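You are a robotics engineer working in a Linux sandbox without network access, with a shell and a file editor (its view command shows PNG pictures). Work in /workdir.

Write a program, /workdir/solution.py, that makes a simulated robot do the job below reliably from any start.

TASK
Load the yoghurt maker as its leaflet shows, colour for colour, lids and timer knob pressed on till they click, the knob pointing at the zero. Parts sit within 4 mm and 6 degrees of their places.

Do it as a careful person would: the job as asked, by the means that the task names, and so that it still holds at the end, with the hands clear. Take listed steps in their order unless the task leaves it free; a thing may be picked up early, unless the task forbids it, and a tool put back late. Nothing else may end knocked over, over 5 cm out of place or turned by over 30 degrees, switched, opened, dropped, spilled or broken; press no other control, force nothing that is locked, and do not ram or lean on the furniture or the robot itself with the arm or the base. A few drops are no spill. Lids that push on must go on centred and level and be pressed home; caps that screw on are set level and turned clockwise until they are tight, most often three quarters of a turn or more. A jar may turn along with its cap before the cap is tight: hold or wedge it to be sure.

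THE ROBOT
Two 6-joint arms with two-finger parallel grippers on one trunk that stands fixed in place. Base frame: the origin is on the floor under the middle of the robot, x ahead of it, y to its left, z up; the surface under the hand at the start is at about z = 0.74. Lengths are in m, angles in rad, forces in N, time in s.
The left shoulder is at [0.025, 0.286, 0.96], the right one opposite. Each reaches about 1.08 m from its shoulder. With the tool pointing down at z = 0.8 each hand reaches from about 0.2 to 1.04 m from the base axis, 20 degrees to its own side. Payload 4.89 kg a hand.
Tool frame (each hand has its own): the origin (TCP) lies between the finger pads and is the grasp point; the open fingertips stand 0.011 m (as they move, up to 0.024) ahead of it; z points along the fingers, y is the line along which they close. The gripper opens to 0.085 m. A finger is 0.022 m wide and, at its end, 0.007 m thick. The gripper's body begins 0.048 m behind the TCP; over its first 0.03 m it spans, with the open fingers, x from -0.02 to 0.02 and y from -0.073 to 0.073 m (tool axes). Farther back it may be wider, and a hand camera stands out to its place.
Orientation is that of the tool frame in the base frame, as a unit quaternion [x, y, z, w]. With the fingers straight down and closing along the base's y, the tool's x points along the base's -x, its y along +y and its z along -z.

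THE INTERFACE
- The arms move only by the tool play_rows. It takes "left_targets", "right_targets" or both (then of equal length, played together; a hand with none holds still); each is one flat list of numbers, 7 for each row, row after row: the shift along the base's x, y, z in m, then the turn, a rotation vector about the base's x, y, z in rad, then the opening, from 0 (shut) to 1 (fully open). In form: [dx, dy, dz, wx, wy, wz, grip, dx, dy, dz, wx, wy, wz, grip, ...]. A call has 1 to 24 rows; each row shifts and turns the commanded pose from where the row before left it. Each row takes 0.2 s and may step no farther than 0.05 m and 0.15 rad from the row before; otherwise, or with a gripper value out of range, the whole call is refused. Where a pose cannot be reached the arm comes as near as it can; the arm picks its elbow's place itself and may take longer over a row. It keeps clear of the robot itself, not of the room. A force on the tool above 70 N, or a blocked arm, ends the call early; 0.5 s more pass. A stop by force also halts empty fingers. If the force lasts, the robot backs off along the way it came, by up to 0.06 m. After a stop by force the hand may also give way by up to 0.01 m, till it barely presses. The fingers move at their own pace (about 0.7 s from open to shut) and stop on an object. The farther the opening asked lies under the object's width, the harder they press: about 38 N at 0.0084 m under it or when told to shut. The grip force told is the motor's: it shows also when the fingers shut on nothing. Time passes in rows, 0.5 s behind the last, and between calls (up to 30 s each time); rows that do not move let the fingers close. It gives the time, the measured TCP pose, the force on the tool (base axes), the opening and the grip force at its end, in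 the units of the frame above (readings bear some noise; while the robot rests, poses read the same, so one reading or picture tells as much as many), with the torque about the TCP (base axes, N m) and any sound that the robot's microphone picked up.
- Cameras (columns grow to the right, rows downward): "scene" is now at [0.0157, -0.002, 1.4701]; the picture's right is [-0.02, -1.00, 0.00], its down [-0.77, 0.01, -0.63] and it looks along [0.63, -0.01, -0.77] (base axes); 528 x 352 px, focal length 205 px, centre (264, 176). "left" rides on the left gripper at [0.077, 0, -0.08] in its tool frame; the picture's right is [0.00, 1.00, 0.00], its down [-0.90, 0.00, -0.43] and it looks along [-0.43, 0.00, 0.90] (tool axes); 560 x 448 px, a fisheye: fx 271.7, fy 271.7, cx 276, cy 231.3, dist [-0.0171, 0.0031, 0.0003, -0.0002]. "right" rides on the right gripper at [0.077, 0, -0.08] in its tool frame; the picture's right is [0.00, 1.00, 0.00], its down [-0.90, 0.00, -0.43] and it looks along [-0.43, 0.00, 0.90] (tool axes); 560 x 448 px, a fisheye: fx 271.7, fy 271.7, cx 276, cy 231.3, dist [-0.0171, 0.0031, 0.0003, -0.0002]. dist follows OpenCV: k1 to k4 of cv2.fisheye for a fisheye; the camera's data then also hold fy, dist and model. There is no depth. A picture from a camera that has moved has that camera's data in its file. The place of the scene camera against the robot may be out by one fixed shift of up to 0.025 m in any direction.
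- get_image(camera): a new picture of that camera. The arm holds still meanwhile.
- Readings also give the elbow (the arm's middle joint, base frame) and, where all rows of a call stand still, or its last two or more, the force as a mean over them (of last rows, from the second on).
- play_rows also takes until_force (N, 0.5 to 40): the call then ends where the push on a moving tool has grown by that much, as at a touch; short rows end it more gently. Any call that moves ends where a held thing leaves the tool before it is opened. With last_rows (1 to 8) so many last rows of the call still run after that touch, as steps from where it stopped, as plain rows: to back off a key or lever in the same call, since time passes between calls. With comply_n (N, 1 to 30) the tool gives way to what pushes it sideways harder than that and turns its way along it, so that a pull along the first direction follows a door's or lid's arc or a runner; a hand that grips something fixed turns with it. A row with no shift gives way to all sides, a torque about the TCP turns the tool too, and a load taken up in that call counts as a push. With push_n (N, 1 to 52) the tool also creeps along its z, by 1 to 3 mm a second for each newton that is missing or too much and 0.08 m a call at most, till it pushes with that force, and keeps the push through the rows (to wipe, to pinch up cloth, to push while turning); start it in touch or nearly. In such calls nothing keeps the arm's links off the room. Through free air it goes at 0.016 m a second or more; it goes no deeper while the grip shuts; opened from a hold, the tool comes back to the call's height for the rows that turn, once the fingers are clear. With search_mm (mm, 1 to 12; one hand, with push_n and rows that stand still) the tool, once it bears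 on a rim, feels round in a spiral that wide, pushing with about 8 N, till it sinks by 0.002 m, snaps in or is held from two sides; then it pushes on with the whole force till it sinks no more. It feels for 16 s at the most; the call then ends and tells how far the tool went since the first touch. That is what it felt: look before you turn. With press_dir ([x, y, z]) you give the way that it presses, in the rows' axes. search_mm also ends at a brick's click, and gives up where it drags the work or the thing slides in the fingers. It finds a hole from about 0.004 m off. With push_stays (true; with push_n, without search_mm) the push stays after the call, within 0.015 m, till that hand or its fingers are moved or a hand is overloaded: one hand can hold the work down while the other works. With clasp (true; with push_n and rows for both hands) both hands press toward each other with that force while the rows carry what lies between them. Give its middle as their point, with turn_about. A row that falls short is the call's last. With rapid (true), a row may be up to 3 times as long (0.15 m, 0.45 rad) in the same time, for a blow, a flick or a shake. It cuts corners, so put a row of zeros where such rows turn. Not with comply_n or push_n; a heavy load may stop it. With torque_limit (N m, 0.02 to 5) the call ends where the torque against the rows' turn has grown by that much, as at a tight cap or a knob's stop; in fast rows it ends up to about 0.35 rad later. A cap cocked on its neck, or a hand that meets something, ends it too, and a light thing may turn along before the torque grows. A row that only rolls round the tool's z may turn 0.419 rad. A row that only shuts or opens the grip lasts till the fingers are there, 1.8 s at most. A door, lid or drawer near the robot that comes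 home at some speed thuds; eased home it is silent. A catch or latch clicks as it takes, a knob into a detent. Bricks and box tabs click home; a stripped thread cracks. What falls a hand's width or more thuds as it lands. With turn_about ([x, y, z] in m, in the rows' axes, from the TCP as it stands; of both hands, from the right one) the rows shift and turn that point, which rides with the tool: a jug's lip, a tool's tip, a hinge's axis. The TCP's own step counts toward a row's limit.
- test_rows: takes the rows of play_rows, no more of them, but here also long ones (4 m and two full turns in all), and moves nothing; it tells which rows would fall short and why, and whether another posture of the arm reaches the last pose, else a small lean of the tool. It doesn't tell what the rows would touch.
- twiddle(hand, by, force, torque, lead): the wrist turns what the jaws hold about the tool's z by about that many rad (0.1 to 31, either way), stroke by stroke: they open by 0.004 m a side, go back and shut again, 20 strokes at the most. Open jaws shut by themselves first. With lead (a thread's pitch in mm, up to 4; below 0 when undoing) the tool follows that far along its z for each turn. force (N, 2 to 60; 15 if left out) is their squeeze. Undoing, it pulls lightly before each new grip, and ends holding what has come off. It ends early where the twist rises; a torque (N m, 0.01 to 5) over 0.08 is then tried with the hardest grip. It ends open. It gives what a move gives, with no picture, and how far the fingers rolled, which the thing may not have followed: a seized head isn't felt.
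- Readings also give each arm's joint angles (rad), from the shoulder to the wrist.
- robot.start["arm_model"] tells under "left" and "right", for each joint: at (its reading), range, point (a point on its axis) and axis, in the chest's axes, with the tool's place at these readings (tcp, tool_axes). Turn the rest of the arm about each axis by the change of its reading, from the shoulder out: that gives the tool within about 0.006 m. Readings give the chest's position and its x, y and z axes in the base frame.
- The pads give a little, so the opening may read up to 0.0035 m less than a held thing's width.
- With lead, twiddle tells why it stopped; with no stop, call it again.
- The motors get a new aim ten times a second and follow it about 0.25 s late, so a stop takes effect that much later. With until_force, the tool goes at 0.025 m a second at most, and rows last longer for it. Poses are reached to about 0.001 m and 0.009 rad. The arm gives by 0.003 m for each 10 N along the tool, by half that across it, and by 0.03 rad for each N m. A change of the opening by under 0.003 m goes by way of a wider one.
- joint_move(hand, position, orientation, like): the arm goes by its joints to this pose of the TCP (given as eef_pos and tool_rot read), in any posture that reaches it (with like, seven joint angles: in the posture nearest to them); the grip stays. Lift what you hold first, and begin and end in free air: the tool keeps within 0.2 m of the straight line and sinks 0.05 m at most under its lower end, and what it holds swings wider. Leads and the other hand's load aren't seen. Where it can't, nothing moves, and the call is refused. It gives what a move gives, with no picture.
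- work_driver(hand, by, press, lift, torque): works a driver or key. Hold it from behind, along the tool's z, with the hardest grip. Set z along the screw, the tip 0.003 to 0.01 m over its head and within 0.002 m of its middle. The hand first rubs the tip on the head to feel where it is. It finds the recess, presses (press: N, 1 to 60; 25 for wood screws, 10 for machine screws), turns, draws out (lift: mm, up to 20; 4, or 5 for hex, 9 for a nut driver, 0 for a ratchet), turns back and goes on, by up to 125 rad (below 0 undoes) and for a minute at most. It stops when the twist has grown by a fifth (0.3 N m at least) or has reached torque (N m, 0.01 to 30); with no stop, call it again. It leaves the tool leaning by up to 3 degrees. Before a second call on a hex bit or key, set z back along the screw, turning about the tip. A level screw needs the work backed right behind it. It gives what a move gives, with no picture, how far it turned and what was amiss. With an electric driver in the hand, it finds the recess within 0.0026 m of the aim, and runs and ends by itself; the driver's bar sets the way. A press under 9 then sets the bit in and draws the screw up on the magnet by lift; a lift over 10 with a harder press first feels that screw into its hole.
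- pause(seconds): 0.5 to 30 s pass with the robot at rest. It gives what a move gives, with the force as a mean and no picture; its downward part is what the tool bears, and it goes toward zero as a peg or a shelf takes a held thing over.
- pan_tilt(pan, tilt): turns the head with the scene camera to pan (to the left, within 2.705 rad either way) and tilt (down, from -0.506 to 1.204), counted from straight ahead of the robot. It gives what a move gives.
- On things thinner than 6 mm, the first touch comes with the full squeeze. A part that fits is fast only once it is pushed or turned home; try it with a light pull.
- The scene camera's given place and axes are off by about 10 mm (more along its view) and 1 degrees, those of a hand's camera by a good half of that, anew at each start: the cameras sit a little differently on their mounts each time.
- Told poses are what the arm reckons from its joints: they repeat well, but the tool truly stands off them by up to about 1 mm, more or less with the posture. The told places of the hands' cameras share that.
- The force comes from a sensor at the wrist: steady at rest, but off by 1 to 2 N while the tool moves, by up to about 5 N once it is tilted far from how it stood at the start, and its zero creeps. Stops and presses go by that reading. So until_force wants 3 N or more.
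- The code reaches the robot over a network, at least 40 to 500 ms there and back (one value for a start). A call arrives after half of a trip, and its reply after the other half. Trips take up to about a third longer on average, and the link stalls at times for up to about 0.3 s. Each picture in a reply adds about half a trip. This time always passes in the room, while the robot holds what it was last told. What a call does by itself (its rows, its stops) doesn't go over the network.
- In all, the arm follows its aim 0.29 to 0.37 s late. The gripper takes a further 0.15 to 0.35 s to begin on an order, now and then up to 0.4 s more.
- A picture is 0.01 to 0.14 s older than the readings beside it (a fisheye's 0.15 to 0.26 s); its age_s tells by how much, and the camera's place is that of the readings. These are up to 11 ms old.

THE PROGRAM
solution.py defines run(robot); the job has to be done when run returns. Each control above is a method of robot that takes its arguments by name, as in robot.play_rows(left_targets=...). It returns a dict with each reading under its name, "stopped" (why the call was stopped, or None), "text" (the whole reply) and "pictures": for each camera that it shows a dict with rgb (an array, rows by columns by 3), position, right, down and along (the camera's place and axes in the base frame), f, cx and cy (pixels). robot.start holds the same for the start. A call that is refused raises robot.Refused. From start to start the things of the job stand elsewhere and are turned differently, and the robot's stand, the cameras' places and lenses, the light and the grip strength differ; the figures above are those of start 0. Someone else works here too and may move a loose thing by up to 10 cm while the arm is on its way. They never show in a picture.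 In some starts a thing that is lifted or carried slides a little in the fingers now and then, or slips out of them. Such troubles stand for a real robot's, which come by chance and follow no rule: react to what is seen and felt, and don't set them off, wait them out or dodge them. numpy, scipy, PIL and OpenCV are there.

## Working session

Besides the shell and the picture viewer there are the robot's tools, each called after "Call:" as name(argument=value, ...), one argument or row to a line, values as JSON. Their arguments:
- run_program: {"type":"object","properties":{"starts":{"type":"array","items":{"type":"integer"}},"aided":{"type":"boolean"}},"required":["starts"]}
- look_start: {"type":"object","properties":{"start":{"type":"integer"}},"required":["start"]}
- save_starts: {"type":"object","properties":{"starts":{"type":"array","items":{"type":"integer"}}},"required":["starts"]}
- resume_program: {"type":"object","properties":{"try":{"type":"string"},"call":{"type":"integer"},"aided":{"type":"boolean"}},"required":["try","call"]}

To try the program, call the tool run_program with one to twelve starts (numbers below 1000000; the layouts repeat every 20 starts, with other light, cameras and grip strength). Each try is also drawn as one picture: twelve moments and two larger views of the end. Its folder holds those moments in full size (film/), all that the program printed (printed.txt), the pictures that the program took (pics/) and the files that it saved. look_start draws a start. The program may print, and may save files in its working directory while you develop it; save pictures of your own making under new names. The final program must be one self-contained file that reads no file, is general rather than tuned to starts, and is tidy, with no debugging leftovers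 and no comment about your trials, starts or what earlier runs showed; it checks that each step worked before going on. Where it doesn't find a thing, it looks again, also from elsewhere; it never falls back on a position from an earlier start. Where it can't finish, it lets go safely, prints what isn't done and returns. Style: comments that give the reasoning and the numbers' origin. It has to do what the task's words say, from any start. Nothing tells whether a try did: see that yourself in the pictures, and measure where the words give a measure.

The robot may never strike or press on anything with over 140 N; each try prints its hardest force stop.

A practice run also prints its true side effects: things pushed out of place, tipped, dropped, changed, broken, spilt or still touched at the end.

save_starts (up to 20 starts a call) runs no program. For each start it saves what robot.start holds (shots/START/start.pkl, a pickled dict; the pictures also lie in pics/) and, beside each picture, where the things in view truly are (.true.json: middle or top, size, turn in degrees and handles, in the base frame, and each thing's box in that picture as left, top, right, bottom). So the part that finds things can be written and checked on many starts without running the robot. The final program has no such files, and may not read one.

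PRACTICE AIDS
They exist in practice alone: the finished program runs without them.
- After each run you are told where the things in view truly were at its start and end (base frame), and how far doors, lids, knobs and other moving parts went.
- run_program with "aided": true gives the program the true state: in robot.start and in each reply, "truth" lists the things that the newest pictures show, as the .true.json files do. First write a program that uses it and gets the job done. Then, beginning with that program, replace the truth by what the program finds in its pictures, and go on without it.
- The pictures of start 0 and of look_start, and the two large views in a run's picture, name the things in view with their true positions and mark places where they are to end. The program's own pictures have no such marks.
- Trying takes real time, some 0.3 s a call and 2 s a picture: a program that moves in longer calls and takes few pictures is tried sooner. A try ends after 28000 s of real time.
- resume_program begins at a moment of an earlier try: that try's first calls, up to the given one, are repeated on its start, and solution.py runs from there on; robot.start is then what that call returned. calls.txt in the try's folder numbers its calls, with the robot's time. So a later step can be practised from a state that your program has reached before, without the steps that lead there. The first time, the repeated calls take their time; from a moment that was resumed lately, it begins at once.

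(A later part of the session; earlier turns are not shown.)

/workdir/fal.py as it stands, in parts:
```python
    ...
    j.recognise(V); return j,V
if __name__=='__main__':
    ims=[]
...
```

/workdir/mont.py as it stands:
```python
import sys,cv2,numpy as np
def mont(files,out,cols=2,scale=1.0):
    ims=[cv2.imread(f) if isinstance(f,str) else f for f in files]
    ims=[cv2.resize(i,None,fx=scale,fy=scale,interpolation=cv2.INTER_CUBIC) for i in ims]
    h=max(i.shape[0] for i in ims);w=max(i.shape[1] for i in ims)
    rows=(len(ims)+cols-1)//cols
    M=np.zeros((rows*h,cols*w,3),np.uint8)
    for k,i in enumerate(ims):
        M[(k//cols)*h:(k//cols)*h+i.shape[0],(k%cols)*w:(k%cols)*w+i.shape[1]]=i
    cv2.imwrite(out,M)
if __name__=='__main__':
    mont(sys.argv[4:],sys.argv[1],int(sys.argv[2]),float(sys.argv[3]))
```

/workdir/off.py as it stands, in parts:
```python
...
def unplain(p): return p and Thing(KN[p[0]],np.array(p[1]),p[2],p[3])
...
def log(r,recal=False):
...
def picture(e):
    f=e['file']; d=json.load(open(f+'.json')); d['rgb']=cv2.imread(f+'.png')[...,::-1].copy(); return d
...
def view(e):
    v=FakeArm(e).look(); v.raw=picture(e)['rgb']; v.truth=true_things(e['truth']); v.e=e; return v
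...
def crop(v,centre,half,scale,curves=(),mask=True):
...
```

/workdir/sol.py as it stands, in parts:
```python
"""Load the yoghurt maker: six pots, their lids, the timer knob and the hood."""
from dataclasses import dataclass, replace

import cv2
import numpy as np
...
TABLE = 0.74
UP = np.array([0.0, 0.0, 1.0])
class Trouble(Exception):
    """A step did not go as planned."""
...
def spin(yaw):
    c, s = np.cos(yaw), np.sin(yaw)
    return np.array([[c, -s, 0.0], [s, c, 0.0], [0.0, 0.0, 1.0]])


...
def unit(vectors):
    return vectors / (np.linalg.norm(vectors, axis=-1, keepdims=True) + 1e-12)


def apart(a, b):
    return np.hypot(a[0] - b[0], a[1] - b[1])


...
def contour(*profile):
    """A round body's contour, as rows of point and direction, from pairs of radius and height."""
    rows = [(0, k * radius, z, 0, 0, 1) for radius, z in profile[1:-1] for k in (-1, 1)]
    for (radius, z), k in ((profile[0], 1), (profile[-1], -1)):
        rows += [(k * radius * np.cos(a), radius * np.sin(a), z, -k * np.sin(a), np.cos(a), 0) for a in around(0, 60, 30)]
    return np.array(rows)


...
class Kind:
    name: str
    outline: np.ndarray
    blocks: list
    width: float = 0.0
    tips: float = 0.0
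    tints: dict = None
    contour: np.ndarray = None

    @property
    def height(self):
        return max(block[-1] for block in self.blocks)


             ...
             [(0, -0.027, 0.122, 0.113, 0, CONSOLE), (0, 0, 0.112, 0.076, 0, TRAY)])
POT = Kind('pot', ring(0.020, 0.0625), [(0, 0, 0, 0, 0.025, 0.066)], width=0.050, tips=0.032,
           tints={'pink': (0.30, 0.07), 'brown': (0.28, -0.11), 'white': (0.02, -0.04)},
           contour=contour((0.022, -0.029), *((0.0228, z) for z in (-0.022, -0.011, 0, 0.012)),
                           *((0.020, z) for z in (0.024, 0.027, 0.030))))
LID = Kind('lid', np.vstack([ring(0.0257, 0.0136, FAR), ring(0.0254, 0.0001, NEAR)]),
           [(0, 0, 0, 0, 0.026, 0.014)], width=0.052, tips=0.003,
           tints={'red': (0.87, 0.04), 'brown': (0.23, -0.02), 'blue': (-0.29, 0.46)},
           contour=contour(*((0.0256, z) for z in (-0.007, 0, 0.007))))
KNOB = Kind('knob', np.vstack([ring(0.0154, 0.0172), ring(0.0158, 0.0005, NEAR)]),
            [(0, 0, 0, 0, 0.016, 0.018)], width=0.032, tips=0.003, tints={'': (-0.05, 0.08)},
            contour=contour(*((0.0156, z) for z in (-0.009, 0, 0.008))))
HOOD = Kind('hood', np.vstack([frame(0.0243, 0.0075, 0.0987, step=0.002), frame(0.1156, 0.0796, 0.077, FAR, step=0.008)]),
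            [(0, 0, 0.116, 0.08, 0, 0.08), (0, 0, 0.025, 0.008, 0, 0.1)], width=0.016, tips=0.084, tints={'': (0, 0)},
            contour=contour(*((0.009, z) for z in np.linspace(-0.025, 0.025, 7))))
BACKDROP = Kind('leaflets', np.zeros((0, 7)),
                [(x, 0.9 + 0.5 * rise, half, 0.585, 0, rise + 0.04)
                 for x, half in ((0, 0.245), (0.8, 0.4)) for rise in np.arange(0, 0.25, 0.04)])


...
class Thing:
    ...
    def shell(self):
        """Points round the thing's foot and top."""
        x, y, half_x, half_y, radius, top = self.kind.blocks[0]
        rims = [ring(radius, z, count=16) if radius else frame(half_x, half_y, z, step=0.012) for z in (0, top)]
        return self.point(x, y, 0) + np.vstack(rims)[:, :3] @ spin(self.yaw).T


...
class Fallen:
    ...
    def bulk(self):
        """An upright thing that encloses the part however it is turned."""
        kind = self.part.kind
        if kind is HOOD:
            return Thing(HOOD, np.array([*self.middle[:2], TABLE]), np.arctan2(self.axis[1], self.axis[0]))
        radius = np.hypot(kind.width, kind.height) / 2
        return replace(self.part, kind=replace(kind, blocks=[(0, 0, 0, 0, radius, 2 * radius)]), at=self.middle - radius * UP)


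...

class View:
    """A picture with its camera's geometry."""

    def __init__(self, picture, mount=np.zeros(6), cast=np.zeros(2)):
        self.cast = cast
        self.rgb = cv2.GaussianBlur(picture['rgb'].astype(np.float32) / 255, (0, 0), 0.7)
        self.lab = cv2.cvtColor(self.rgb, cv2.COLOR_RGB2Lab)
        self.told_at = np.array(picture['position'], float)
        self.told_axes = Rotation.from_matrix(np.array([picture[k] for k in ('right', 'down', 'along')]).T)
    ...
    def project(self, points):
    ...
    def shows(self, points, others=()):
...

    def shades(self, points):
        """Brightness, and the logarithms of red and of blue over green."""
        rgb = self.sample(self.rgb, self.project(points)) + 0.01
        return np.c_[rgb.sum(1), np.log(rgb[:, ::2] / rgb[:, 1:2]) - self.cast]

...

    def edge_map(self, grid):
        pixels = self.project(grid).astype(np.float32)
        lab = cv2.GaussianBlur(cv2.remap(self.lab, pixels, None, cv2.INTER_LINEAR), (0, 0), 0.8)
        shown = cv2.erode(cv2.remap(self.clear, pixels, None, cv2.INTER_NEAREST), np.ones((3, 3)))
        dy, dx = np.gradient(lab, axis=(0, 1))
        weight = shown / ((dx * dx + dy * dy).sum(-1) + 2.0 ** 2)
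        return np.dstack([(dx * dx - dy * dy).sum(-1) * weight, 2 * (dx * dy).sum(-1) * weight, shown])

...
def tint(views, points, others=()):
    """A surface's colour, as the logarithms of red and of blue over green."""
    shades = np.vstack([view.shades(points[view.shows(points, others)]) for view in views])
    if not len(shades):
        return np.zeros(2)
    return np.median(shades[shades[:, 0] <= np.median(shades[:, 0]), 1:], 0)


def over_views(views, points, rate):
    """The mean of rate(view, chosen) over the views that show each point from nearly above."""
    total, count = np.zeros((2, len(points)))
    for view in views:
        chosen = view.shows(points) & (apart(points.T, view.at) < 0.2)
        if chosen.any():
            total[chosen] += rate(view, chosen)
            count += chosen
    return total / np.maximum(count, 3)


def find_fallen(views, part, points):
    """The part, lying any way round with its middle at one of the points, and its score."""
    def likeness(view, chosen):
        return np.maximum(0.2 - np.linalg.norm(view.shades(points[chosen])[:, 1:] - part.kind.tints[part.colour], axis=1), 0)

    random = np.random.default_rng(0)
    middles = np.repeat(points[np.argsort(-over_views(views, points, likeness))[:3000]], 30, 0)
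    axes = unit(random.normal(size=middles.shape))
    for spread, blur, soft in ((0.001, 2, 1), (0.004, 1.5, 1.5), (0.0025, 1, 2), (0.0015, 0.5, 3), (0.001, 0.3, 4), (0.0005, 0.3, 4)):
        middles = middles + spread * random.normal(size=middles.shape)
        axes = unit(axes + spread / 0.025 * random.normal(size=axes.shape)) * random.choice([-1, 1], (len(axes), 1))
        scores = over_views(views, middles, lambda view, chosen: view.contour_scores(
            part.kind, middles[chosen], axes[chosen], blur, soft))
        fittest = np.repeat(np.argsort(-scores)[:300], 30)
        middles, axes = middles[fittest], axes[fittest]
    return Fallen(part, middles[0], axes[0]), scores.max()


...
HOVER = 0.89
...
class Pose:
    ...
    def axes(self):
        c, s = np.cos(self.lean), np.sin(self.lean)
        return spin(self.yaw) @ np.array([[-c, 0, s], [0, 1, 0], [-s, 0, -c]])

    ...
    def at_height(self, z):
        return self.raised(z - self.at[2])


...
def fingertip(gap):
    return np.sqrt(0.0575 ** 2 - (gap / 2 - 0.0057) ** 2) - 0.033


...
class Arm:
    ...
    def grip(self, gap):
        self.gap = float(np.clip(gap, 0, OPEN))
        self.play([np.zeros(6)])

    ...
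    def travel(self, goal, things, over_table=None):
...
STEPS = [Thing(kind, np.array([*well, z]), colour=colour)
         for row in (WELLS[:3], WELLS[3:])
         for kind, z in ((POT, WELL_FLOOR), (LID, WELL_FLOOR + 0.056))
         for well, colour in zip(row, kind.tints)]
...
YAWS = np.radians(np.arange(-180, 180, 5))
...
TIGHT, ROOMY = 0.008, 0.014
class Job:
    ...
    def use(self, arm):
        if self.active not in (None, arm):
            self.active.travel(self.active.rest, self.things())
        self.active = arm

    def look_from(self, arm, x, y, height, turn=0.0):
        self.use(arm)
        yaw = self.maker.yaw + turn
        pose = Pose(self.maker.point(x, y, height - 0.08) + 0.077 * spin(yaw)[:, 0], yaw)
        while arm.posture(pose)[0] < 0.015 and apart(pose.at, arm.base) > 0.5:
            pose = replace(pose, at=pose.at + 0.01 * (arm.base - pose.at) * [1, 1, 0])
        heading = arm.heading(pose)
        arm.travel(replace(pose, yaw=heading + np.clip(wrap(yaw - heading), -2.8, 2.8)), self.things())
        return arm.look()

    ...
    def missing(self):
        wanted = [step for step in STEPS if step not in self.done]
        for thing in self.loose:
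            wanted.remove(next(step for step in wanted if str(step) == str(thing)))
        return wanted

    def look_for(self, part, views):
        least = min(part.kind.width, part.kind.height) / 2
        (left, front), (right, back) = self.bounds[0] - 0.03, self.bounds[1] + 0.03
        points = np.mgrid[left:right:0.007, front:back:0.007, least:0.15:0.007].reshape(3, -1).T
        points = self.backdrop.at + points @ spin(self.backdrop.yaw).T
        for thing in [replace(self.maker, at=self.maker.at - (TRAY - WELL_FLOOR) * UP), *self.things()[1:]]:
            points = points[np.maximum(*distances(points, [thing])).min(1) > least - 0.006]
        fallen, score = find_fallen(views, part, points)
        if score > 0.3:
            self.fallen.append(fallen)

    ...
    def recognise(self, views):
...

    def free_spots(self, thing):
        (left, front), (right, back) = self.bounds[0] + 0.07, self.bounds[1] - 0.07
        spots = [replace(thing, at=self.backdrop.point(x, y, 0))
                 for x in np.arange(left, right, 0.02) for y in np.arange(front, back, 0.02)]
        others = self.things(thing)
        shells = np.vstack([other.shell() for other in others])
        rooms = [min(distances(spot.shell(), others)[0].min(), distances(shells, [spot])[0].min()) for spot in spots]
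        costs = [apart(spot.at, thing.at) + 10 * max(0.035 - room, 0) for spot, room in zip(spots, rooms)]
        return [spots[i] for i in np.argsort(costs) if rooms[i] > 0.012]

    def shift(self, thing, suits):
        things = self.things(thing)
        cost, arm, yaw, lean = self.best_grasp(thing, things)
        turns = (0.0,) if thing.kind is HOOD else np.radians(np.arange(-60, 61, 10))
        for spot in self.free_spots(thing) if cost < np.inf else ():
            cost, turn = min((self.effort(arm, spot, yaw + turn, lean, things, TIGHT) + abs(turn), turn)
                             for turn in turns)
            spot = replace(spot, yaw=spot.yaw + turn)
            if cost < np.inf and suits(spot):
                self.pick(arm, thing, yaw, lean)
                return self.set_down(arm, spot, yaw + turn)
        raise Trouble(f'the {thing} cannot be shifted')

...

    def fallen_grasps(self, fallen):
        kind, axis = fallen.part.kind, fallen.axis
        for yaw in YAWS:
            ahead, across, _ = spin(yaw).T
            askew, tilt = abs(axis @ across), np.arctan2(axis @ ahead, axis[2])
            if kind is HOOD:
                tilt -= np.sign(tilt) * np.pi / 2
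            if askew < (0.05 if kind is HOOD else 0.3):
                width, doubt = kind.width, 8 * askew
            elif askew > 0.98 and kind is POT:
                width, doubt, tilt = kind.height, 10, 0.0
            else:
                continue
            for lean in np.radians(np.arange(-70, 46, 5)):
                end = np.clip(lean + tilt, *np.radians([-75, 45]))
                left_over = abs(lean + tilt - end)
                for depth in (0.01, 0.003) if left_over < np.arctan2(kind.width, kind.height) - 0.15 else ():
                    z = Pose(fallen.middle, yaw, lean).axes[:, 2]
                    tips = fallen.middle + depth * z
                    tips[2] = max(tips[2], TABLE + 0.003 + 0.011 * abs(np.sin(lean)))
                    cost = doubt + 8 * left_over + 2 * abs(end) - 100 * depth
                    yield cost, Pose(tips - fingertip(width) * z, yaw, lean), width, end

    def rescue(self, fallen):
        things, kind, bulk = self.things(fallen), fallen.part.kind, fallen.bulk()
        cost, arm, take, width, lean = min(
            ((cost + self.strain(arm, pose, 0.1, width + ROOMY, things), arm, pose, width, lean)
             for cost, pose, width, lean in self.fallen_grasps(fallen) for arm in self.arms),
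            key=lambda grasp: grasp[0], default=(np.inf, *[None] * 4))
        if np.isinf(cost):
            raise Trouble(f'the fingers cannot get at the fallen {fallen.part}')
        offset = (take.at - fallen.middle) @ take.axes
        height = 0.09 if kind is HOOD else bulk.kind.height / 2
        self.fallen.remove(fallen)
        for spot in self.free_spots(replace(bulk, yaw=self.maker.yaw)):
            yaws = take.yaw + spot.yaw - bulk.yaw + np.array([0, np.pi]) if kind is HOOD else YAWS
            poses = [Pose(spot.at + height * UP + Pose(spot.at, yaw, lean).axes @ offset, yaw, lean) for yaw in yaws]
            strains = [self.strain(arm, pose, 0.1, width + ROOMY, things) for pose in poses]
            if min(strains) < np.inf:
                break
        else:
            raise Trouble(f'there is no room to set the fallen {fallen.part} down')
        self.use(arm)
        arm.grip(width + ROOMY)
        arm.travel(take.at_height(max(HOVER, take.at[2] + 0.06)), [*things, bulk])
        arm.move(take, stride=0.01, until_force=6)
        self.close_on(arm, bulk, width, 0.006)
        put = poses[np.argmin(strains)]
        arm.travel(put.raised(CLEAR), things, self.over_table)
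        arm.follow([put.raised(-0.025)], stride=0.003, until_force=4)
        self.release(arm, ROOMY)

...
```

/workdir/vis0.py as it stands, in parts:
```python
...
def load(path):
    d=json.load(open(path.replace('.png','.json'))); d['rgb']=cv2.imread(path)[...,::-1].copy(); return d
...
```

```bash
cd /workdir && cat > show.py <<'EOF'
from off import *
def groups(r):
    G=[];last=-9
    for i,e in enumerate(log(r)):
        if 'survey' in e['stack']:
            if i!=last+1 or (len(G[-1])==16): G.append([])
            G[-1].append(e); last=i
    return G
def show(items,n=4,half=75):
    ims=[]
    for r,g,p in items:
        S=groups(r)[g]; S=sorted(S,key=lambda e:apart(picture(e)['position'],p))[:n+2]
        V=[v for v in map(view,S) if v.shows(np.array([p]))[0]][:n]
        ims+=[crop(v,p,half,150/half,mask=False) for v in V]+[np.zeros((2,2,3),np.uint8)]*(n-len(V))
    mont(ims,'v/l.png',n)
EOF
python3 -c "
from show import *
print([len(g) for g in groups('15.25')],[len(g) for g in groups('15.26')])
show([('15.25',-1,[0.687,-0.068,0.8]),('15.26',-1,[0.773,0.053,0.775]),('15.26',3,[0.589,0.075,0.814])],5)
"; grep -v 'look_from\|survey\|odd' runs/015_start26/trace.txt | sed 's/stopped in row/STOP/; s/the commanded pose.*//; s/the force on the tool changed by as much as was asked/force/; s/\/do\/do//' | cut -c1-170 | grep -A8 RESCUE | head -30
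```

```text
[8, 16, 8, 16, 16, 16, 16] [8, 8, 8, 16, 16, 8, 16, 16, 16, 16]
   # RESCUE brown pot
194 t=484 l travel/use/rescue rows=24 [] pos=[0.3867, 0.4438, 1.085] F=[-0.8, -0.3, -0.2] gap=0.0853 0.1  
195 t=486 l travel/use/rescue rows=6 [] pos=[0.3804, 0.5014, 1.1006] F=[-1.7, -0.1, 0.0] gap=0.0853 0.1  
196 t=487 r grip/rescue/rescue rows=1 [] pos=[0.3818, -0.5004, 1.0986] F=[0.0, -0.5, -0.2] gap=0.064 0.0  
197 t=493 r travel/rescue/rescue rows=24 [] pos=[0.7111, -0.2807, 0.9223] F=[-0.2, -0.5, -0.5] gap=0.064 0.0  
198 t=495 r travel/rescue/rescue rows=7 [] pos=[0.7712, -0.2407, 0.8904] F=[-0.7, -0.3, 0.0] gap=0.064 0.0  
199 t=500 r rescue/rescue/recover rows=11 [('until_force', 6)] pos=[0.7721, -0.24, 0.7925] F=[-0.6, 0.1, -0.1] gap=0.064 0.0  
200 t=502 r grip/close_on/rescue rows=1 [] pos=[0.7721, -0.2399, 0.7925] F=[-0.8, -0.1, -0.4] gap=0.038 0.1  
   # RECOVER
--
   # RESCUE brown pot
245 t=624 r grip/rescue/rescue rows=1 [] pos=[0.6533, -0.1913, 0.9696] F=[-0.2, -0.5, -0.1] gap=0.064 0.0  
246 t=629 r travel/rescue/rescue rows=23 [] pos=[0.5886, 0.0751, 0.89] F=[-0.5, 0.0, 0.3] gap=0.064 0.1  
247 t=633 r rescue/rescue/recover rows=8 [('until_force', 6)] pos=[0.5888, 0.0753, 0.8247] F=[-0.1, 0.1, 0.3] gap=0.064 0.0  
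248 t=634 r grip/close_on/rescue rows=1 [] pos=[0.5887, 0.0753, 0.8249] F=[-0.5, 0.0, 0.9] gap=0.0487 36.1  
249 t=640 r travel/rescue/rescue rows=23 [] pos=[0.4328, 0.283, 0.8139] F=[-0.8, -0.2, -1.5] gap=0.0487 36.1  
250 t=644 r rescue/rescue/recover rows=17 [('until_force', 4)] pos=[0.4331, 0.2831, 0.784] F=[-0.3, -0.4, 1.1] gap=0.0487 35.6 STOP 13 (right hand): force; 
251 t=645 r grip/release/rescue rows=1 [] pos=[0.4332, 0.283, 0.784] F=[-0.5, 0.4, -0.1] gap=0.0632 0.1  
252 t=648 r release/rescue/rescue rows=7 [] pos=[0.4334, 0.2833, 0.8898] F=[-0.6, -0.2, -0.5] gap=0.0632 0.1  
--
   # RESCUE white pot
   # RECOVER
345 t=868 l grip/let_go/recover rows=1 [] pos=[0.4414, 0.0216, 0.9702] F=[-1.4, 0.5, 0.3] gap=0.0848 0.2  
346 t=869 l let_go/recover/recover rows=2 [] pos=[0.4414, 0.0216, 0.9702] F=[-1.2, 0.4, 0.3] gap=0.0848 0.0  
   # RESCUE white pot
   # RECOVER
389 t=974 l grip/let_go/recover rows=1 [] pos=[0.4407, 0.0221, 0.9707] F=[-1.1, 0.9, -0.2] gap=0.0848 0.0  
390 t=975 l let_go/recover/recover rows=2 [] pos=[0.4409, 0.022, 0.9719] F=[-1.3, 0.8, -0.4] gap=0.0848 0.0  
   # RESCUE white pot
   # RECOVER
```

View /workdir/v/l.png

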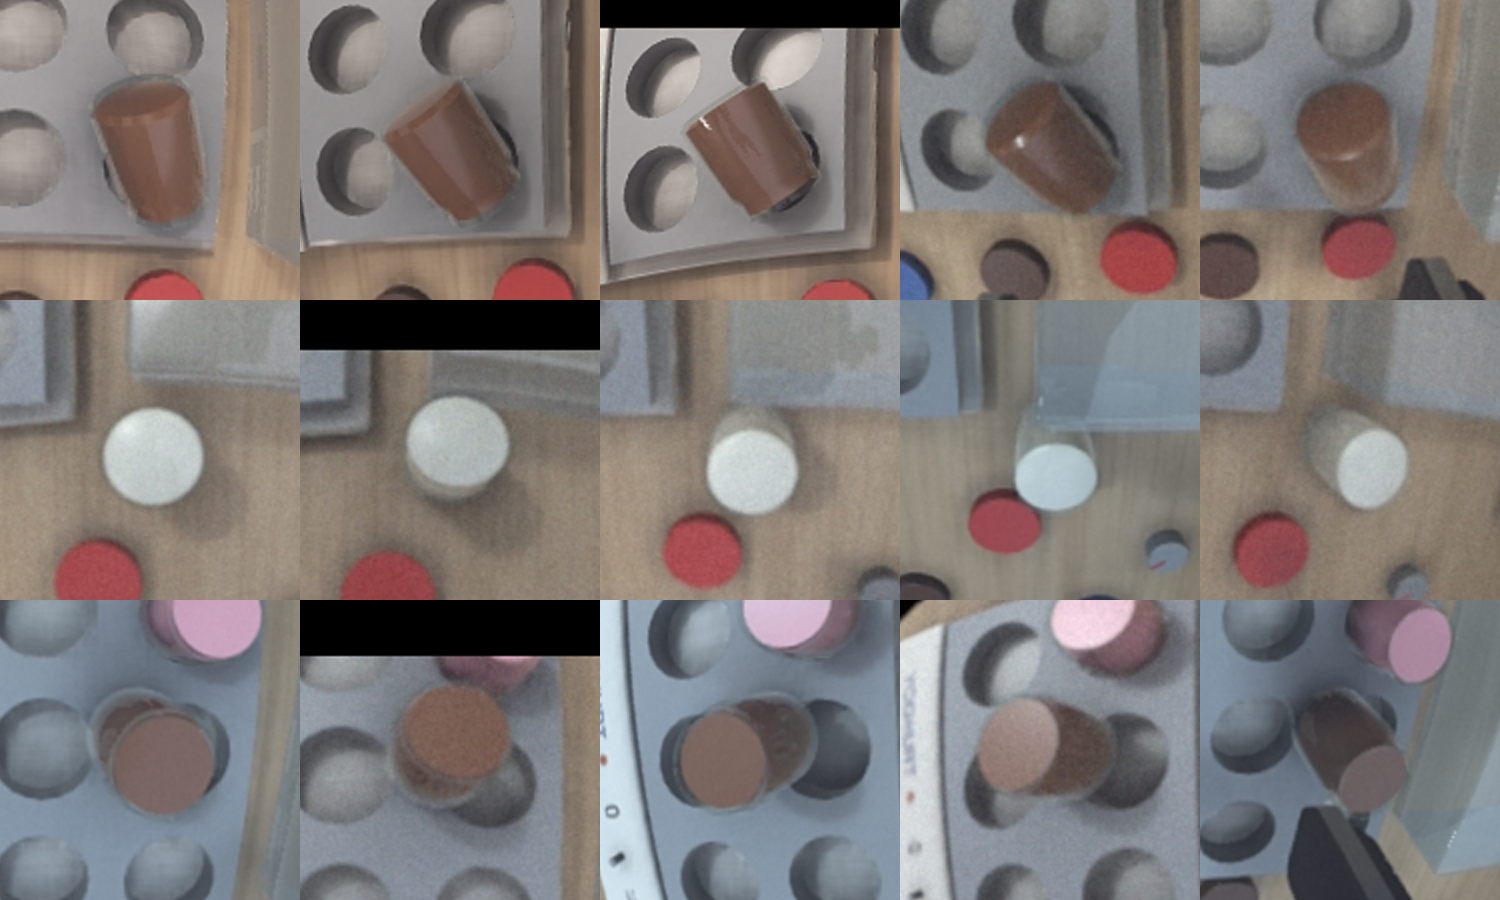

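```bash
cd /workdir && python3 - <<'EOF'
s=open('sol.py').read()
def rep(a,b,n=1):
    global s
    assert s.count(a)==n,(a,s.count(a)); s=s.replace(a,b)
def between(a,b,new):
    global s
    i=s.index(a); j=s.index(b,i); s=s[:i]+new+s[j:]
between("    def shades(self, points):","    def edge_map(self",'''    def tints(self, rgb):
        """The logarithms of red and of blue over green."""
        return np.log((rgb[..., ::2] + 0.01) / (rgb[..., 1:2] + 0.01)) - self.cast

    def likeness(self, part, pixels):
        tints = self.tints(at_pixels(self.rgb, pixels))
        return np.maximum(1 - np.linalg.norm(tints - part.kind.tints[part.colour], axis=-1) / 0.25, 0)

    def contour_scores(self, part, middles, axes, blur, soft):
        dy, dx = np.gradient(cv2.GaussianBlur(self.lab, (0, 0), blur), axis=(0, 1))
        field = self.clear * ((dx + 1j * dy) ** 2).sum(-1) / ((dx * dx + dy * dy).sum(-1) + soft ** 2)
        sight = self.at - middles
        side = unit(np.cross(axes, sight))
        front = np.cross(side, axes) * np.sign((sight * axes).sum(1, keepdims=True))
        frames = np.stack([front, side, axes], 1)
        points = middles[:, None] + part.kind.contour[:, :3] @ frames
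        pixels = self.project(points)
        along = (self.project(points + 1e-4 * part.kind.contour[:, 3:] @ frames) - pixels) @ [1, 1j]
        length = np.abs(along) + 1e-9
        edges = -(at_pixels(field, pixels) * along.conj() ** 2 / length).real.sum(1) / length.sum(1)
        inside = 0.65 * pixels + 0.35 * pixels.mean(1, keepdims=True)
        return edges * np.sqrt(self.likeness(part, inside).mean(1))

''')
rep('''class View:''','''def at_pixels(image, pixels):
    column, row = np.moveaxis(np.rint(pixels).astype(int), -1, 0)
    return image[np.clip(row, 0, image.shape[0] - 1), np.clip(column, 0, image.shape[1] - 1)]


class View:''')
between("    shades = np.vstack([view.shades","def over_views(",'''    samples = [(view, at_pixels(view.rgb, view.project(points[view.shows(points, others)]))) for view in views]
    tints = np.vstack([view.tints(rgb) for view, rgb in samples])
    brightness = np.vstack([rgb for _, rgb in samples]).sum(1)
    return np.median(tints[brightness <= np.median(brightness)], 0) if len(tints) else np.zeros(2)


''')
between("    def likeness(view, chosen):","    random = np","")
rep("    middles = np.repeat(points[np.argsort(-over_views(views, points, likeness))[:3000]], 30, 0)\n","    likeness = over_views(views, points, lambda view, chosen: view.likeness(part, view.project(points[chosen])))\n    middles = np.repeat(points[np.argsort(-likeness)[:3000]], 30, 0)\n")
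rep("            part.kind, middles[chosen]","            part, middles[chosen]")
rep("if score > 0.3:","if score > 0.2:")
rep("for rise in np.arange(0, 0.25, 0.04)])","for rise in np.arange(0, 0.25, 0.04)]\n                + [(1.0, 0, 0.45, 0.5, 0, 0.06)])")
between("    def fallen_grasps(self","        self.use(arm)\n        arm.grip(width + ROOMY)",'''    def fallen_grasps(self, fallen):
        kind, axis = fallen.part.kind, fallen.axis
        for yaw in YAWS:
            ahead, across, _ = spin(yaw).T
            askew, tilt = abs(axis @ across), np.arctan2(axis @ ahead, axis[2])
            if askew < (0.05 if kind is HOOD else 0.3):
                width, cost = kind.width, 8 * askew
                turns = [(tilt - np.sign(tilt) * np.pi / 2, 0 if kind is HOOD else 25)] * (kind is not LID)
                turns += [(tilt, 0), (tilt - np.sign(tilt) * 2 * np.pi, 0)] * (kind is not HOOD)
            elif askew > 0.98 and kind is POT:
                width, cost, turns = kind.height, 0, [(0, 22)]
            else:
                continue
            for lean, depth in product(np.radians(np.arange(-70, 46, 5)), (0.01, 0.003)):
                z = Pose(fallen.middle, yaw, lean).axes[:, 2]
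                tips = fallen.middle + depth * z
                tips[2] = max(tips[2], TABLE + 0.003 + 0.011 * abs(np.sin(lean)))
                ends = [(cost + extra - 100 * depth + 8 * abs(lean + turn - end) + 2 * abs(end), end)
                        for turn, extra in turns for end in np.radians(np.arange(-75, 46, 5))
                        if abs(lean + turn - end) < kind.slack]
                if ends:
                    yield Pose(tips - fingertip(width) * z, yaw, lean), width, ends

    def plan_rescue(self, fallen):
        things, kind, bulk = self.things(fallen), fallen.part.kind, fallen.bulk()
        plans = []
        for (take, width, ends), arm in product(self.fallen_grasps(fallen), self.arms):
            strain = self.strain(arm, take, 0.1, width + ROOMY, things)
            plans += [(cost + strain, arm, take, width, lean) for cost, lean in ends if strain < np.inf]
        spots, tried = self.free_spots(replace(bulk, yaw=self.maker.yaw), things)[:60:4], set()
        for _, arm, take, width, lean in sorted(plans, key=lambda plan: plan[0]):
            if (arm, lean) in tried:
                continue
            tried.add((arm, lean))
            offset = (take.at - fallen.middle) @ take.axes
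            height = 0.09 if kind is HOOD else bulk.kind.height / 2 - 0.004
            yaws = take.yaw + self.maker.yaw - bulk.yaw + np.array([0, np.pi]) if kind is HOOD else YAWS[::3]
            puts = [Pose(spot.at + height * UP + Pose(spot.at, yaw, lean).axes @ offset, yaw, lean)
                    for spot in spots for yaw in yaws]
            strains = [self.strain(arm, put, 0.1, width + ROOMY, things) + 5 * apart(put.at, take.at) for put in puts]
            if min(strains, default=np.inf) < np.inf:
                return arm, take, width, puts[np.argmin(strains)]
        raise Trouble(f'the fingers cannot get at the fallen {fallen.part}')

    def rescue(self, fallen):
        arm, take, width, put = self.plan_rescue(fallen)
        things, bulk = self.things(fallen), fallen.bulk()
''')
rep("        put = poses[np.argmin(strains)]\n","        self.fallen.remove(fallen)\n")
rep("arm.travel(take.at_height(max(HOVER, take.at[2] + 0.06)), [*things, bulk])","arm.travel(take.at_height(max(HOVER, take.at[2] + 0.06)), self.things())")
rep("from dataclasses import dataclass, replace\n","from dataclasses import dataclass, replace\nfrom itertools import product\n")
rep("    tints: dict = None\n","    slack: float = 0.0\n    tints: dict = None\n")
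rep("width=0.050, tips=0.032,","width=0.050, tips=0.032, slack=0.3,")
rep("width=0.052, tips=0.003,","width=0.052, tips=0.003, slack=1.15,")
rep("width=0.032, tips=0.003,","width=0.032, tips=0.003, slack=0.8,")
rep("width=0.016, tips=0.084,","width=0.016, tips=0.084, slack=0.1,")
rep("    def free_spots(self, thing):","    def free_spots(self, thing, others):")
rep("        others = self.things(thing)\n        shells","        shells")
rep("self.free_spots(thing) if","self.free_spots(thing, things) if")
rep("return Thing(HOOD, np.array([*self.middle[:2], TABLE]), np.arctan2(self.axis[1], self.axis[0]))","return Thing(HOOD, np.array([*self.middle[:2], TABLE]), np.arctan2(self.axis[1], self.axis[0]))")
open('sol.py','w').write(s)
EOF
cat > ev6.py <<'EOF'
from show import *
import time
from multiprocessing import Pool
class R: pass
def job_of(S):
    r=R(); r.start=pickle.load(open(f'shots/{int(str(S[0]["run"]).split(".")[1])%20}/start.pkl','rb'))
    j=Job(r); V=[view(e) for e in S]; j.maker=unplain(S[0]['maker']); j.done=[STEPS[i] for i in S[0]['done']]
    e0=[e for e in log(S[0]['run']) if e['stack'][0]=='pick'][0]; j.backdrop=replace(unplain(e0['maker']),kind=BACKDROP)
    local=[j.backdrop.local(p) for t in (j.maker,*map(unplain,e0['loose'])) for p in t.shell()]; j.bounds=np.min(local,0)[:2],np.max(local,0)[:2]
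    j.recognise(V); return j,V
_ff=find_fallen
import off
def one(a):
    r,g=a.split(':'); S=groups(r)[int(g)]; j,V=job_of(S); t0=time.time(); txt=f'{a} '
    def ff(views,part,points):
        nonlocal txt
        f,sc=_ff(views,part,points); T=[t for v in views for t in v.truth if t.kind is part.kind]
        mid=lambda t:t.at+(0.09 if t.kind is HOOD else t.kind.height/2)*UP
        t=min(T,key=lambda t:np.linalg.norm(mid(t)-f.middle),default=None)
        txt+=f'{part} {sc:.2f} {j.maker.local(f.middle).round(3)} {f.axis.round(2)} err {t and ((f.middle-mid(t))*1000).round()} tilt {t and t.tilt} {time.time()-t0:.0f}s '; return f,sc
    off.find_fallen=ff
    for p in j.missing(): j.look_for(p,V)
    for f in j.fallen:
        try:
            arm,take,w,put=j.plan_rescue(f); txt+=f'| {arm.side} w {w} lean {np.degrees(take.lean):.0f}->{np.degrees(put.lean):.0f} to {j.maker.local(put.at).round(2)} {time.time()-t0:.0f}s'
        except Trouble as e: txt+=f'| {e}'
    return txt
if __name__=='__main__':
    cv2.setNumThreads(1)
    for t in Pool(2).imap(one,sys.argv[1:]): print(t)
EOF
python3 ev6.py 15.25:1 15.25:3 15.26:3 15.26:4 15.26:6 13.7:-1 14.8:-1
```

```text
15.25:1 pink pot 0.52 [-0.101  0.06   0.075] [-0.01  0.01  1.  ] err [ 0.  1. -0.] tilt 0 7s | right w 0.05 lean 0->0 to [-0.17  0.17  0.05] 12s
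15.25:3 brown pot 0.40 [0.065 0.031 0.06 ] [ 0.82 -0.33 -0.47] err [ 0. -0. -1.] tilt 115 7s | right w 0.05 lean 40->-70 to [0.32 0.16 0.04] 8s
15.26:3 brown pot 0.35 [-0.007  0.012  0.074] [-0.06 -0.03  1.  ] err [ 2.  1. -1.] tilt 0 6s | left w 0.05 lean 0->0 to [-0.24  0.01  0.05] 10s
15.26:4 brown pot 0.33 [-0.007  0.012  0.074] [-0.05 -0.02  1.  ] err [ 2.  1. -1.] tilt 0 5s | left w 0.05 lean 0->0 to [-0.24  0.01  0.05] 10s
15.26:6 white pot 0.45 [0.14  0.131 0.035] [ 0.11  0.1  -0.99] err [2. 3. 2.] tilt 180 6s | right w 0.05 lean 15->-65 to [0.18 0.18 0.04] 8s
13.7:-1 white pot 0.51 [-0.185  0.076  0.025] [-0.52  0.85  0.02] err [-1. -1. -0.] tilt 90 6s | left w 0.05 lean 25->-65 to [-0.2   0.05  0.04] 8s
14.8:-1 white pot 0.48 [-0.171 -0.002  0.025] [-0.53 -0.85 -0.04] err [ 1. -1. -0.] tilt 90 5s | right w 0.05 lean 25->-65 to [-0.2  -0.03  0.05] 7s
```

```bash
cd /workdir && ls && wc -l sol.py && cat build.py && cat devtail.py && cat drop.py
```

```text
ba0.py
build.py
devtail.py
drop.py
ev1.py
ev2.py
ev3.py
ev4.py
ev5.py
ev6.py
fal.py
lib0.py
m1.py
m2.py
m3.py
mont.py
off.py
pics
runs
shots
show.py
sol.py
sol_v1.py
solution.py
st.py
start0
t1.py
t10.py
t2.py
t3.py
t4.py
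t5.py
t6.py
t7.py
t8.py
t9.py
truthlib.py
v
vis0.py
1046 sol.py
import sys
s=open('sol.py').read(); m=sys.argv[1]
if m!='final': s+=open('devtail.py').read()
for f in sys.argv[2:]: s+=open(f).read()
open('solution.py','w').write(s)


# ======================= development wrapper =======================
import pickle, traceback, time as _time, sys as _sys
KINDS={'yoghurt pot':POT,'pot lid':LID,'timer knob':KNOB,'clear hood':HOOD,'yoghurt maker':MAKER}
def true_things(truth):
    out=[]
    for t in (truth['things'] if isinstance(truth,dict) else truth or []):
        for n,k in KINDS.items():
            if t['name'].endswith(n) and 'centre' in t:
                yaw=np.radians(t['yaw'])+(np.pi if k is KNOB else 0); c=np.array(t['centre'],float)
                at=c-[0,0,t['size'][2]/2]
                if k is MAKER: at=np.array([*(c+spin(yaw)@[0,0.027,0])[:2],TABLE])
                th=Thing(k,at,yaw,t['name'].split()[0] if k in(POT,LID) else ''); object.__setattr__(th,'tilt',t.get('tilt',0)); out.append(th)
    return out
def plain(t): return t and (t.kind.name,t.at.tolist(),float(t.yaw),t.colour)
LEAFLET=False
class Spy:
    Refused=Exception
    def __init__(s,robot): s.r=robot; s.start=robot.start; s.n=0; s.log=[]; s.truth=true_things(robot.start.get('truth')); s.known={}; s.job=None; s.Refused=robot.Refused; s.calls=[]
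    def __getattr__(s,name):
        def call(**kw):
            r=getattr(s.r,name)(**kw); s.n+=1
            f=_sys._getframe(1); stack=[]
            while f: stack.append(f.f_code.co_name); f=f.f_back
            stack=[x for x in stack if x not in('call','play','follow','move','look','work','run','<module>','<listcomp>')][:3]
            if name=='get_image':
                s.truth=true_things(r.get('truth')); arm=s.job.active
                if 'survey' in stack: s.calls+=[f'   # odd {t} {t.at.round(3)} tilt {t.tilt}' for t in s.truth if t.tilt>4 or (t.at[2]>0.743 and not any(x.kind is t.kind and np.linalg.norm(s.job.place_of(x).at-t.at)<0.004 for x in s.job.done))]
                s.log.append(dict(n=s.n,cam=kw['camera'],stack=stack,truth=r.get('truth'),mount=arm and arm.mount,cast=arm and arm.cast.copy(),pose=arm and (arm.pose.at,arm.pose.yaw,arm.pose.lean),gap=arm and arm.reading('finger_gap'),
                    load=plain(arm and arm.carried()),maker=plain(s.job.maker),done=[STEPS.index(x) for x in s.job.done],loose=[plain(t) for t in s.job.loose]))
            elif name=='play_rows':
                h='left' if 'left_targets' in kw else 'right'
                heard=[l for l in r['text'].split('\n') if 'heard' in l]
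                s.calls.append(f"{s.n} t={r['time']:.0f} {h[0]} {'/'.join(stack)} rows={len(kw[h+'_targets'])//7} {[(k,v) for k,v in kw.items() if 'targets' not in k]} pos={r[h+'_eef_pos']} F={r[h+'_wrist_force']} gap={r[h+'_finger_gap']} {r[h+'_grasp_force']} {r['stopped'] or ''} {heard or ''}")
            return r
        return call
def near(spy,thing):
    c=[t for t in spy.truth if t.kind is thing.kind]
    return min(c,key=lambda t:np.linalg.norm(t.at-thing.at)) if c else None
def diff(a,b): return f'{np.round((a.at-b.at)*1000,1)}'+(f' {np.degrees(wrap(2*(a.yaw-b.yaw))/2 if a.kind is HOOD else wrap(a.yaw-b.yaw)):.1f}deg' if a.kind in(HOOD,KNOB,MAKER) else '')
class Dev(Job):
    def note(s,*a): s.robot.calls.append('   # '+' '.join(map(str,a)))
    def look_from(s,*a):
        v=super().look_from(*a); v.truth=s.robot.truth; return v
    def begin(s):
        super().begin()
        if LEAFLET:
            a=s.active; p=Pose(s.maker.point(0,0.1,0.24),s.maker.yaw+np.pi/2,0.55)
            while a.posture(p)[0]<0.02: p=replace(p,at=p.at+0.01*(a.base-p.at)*[1,1,0])
            a.travel(p,s.things()); a.look()
    def recover(s):
        s.note('RECOVER'); super().recover()
        if s.missing(): raise RuntimeError('missing')
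    def rescue(s,f):
        s.note('RESCUE',f.part); super().rescue(f)
    def check_load(s,arm,view):
        super().check_load(arm,view); e=arm.carried(); t=near(s.robot,e)
        if t and np.linalg.norm(t.at-e.at)>0.003: s.note('VISION FAIL load',diff(e,t))
    def do(s,step):
        s.note('=====',STEPS.index(step),step); return super().do(step)
    def recognise(s,views):
        super().recognise(views); T=[]
        for v in views:
            for t in v.truth:
                if t.kind is not MAKER and not any(o.kind is t.kind and apart(o.at,t.at)<0.01 for o in T): T.append(t)
        s.note('survey',len(views),'views; loose',len(s.loose),'done',len(s.done))
        for l in s.loose if T else ():
            t=min([t for t in T if t.kind is l.kind],key=lambda t:apart(t.at,l.at),default=None)
            if t is None or t.colour!=l.colour or np.linalg.norm(t.at-l.at)>0.005: s.note('FAIL recognise',l,l.at.round(3),t,t and diff(l,t))
    def refind(s,view,thing,span,drops=(0.0,)):
        t=near(s.robot,thing); e=None
        try: e=super().refind(view,thing,span,drops); return e
        finally:
            s.note('refind',thing,'prior-true',t and diff(thing,t),'est-true',e and t and diff(e,t),'tilt',t and t.tilt,'share %.2f'%LAST[0])
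            if t and len(drops)>1 and (np.linalg.norm(t.at-thing.at)>0.003 or t.tilt>2): print('slid',len(s.done),thing,diff(t,thing),t.tilt)
            if t and ((e and (apart(e.at,t.at)>(0.008 if len(drops)>1 else 0.003))) or (not e and np.linalg.norm(t.at-thing.at)<span)): s.note('VISION FAIL')
    def check_maker(s,view):
        m=s.maker; t=near(s.robot,m); super().check_maker(view)
        s.note('maker change',diff(s.maker,m),'est-true',t and diff(s.maker,t))
_ff=find_fallen
def find_fallen(views,part,points):
    f,sc=_ff(views,part,points); T=[t for v in views for t in v.truth if t.kind is part.kind]
    mid=lambda t:t.at+(0.09 if t.kind is HOOD else t.kind.height/2)*UP
    t=min(T,key=lambda t:np.linalg.norm(mid(t)-f.middle),default=None)
    print('fallen',part,'%.2f'%sc,f.middle.round(3),f.axis.round(2),t and (((f.middle-mid(t))*1000).round(),t.tilt)); return f,sc
LAST=[0]; _locate=locate
def locate(*a):
    r=_locate(*a); LAST[0]=r[1]; return r
def run(robot):
    spy=Spy(robot); job=spy.job=Dev(spy); t0=_time.time()
    if 'setup' in globals(): setup(job)
    try: job.work()
    except Exception: print(traceback.format_exc()[-300:])
    print('done',len(job.done),'calls',spy.n,'pics',len(spy.log),'fails',sum('FAIL' in c for c in spy.calls),'wall',round(_time.time()-t0),'cpu',round(_time.process_time()))
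    pickle.dump(spy.log,open('log.pkl','wb')); open('trace.txt','w').write('\n'.join(spy.calls))

# ---- deliberate drops (practice only) ----
_move=Arm.move; DROP={'rng':None,'want':None}
def move(s,*way,**o):
    if s.load and len(way)>4 and DROP['want'] and DROP['want'](s):
        rng=DROP['rng']; lo=DROP.get('lo',0.1); k=int(len(way)*rng.uniform(lo,1.0)); k=max(1,min(k,len(way)-1))
        here=s.pose; at,axes,rows=s.aim,Rotation.from_quat(s.reading('tool_rot')).as_matrix(),[]
        for i,corner in enumerate(map(s.unwound,way[:k+3])):
            for pose in glide(here,corner,0.03):
                rows.append([*pose.at-at,*Rotation.from_matrix(pose.axes@axes.T).as_rotvec(),(s.gap if i<k-2 else s.load.kind.width+0.012)/OPEN]); at,axes=pose.at,pose.axes
            here=corner
        while rows:
            n=len(rows)%24 or 24
            s.reply=s.robot.play_rows(**{s.side+'_targets':[float(x) for r in rows[:n] for x in r]}); rows=rows[n:]
        s.gap=s.load.kind.width+0.012; s.aim=s.pose.at
        print('dropped',s.load,'at',s.robot.job.maker.local(s.carried().at).round(3)); s.load=None
        raise Trouble('dropped')
    return _move(s,*way,**o)
Arm.move=move

def setup(job):
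    DROP['rng']=np.random.default_rng(int(abs(job.robot.start['left_eef_pos'][0])*1e4)+SEED); seen=set(); DROP['lo']=LO
    def want(arm):
        k=len(job.done)
        if k in seen or k not in WHICH or job.origin is None: return False
        seen.add(k); return True
    DROP['want']=want
SEED=1; LO=0.35; WHICH=range(14)
```

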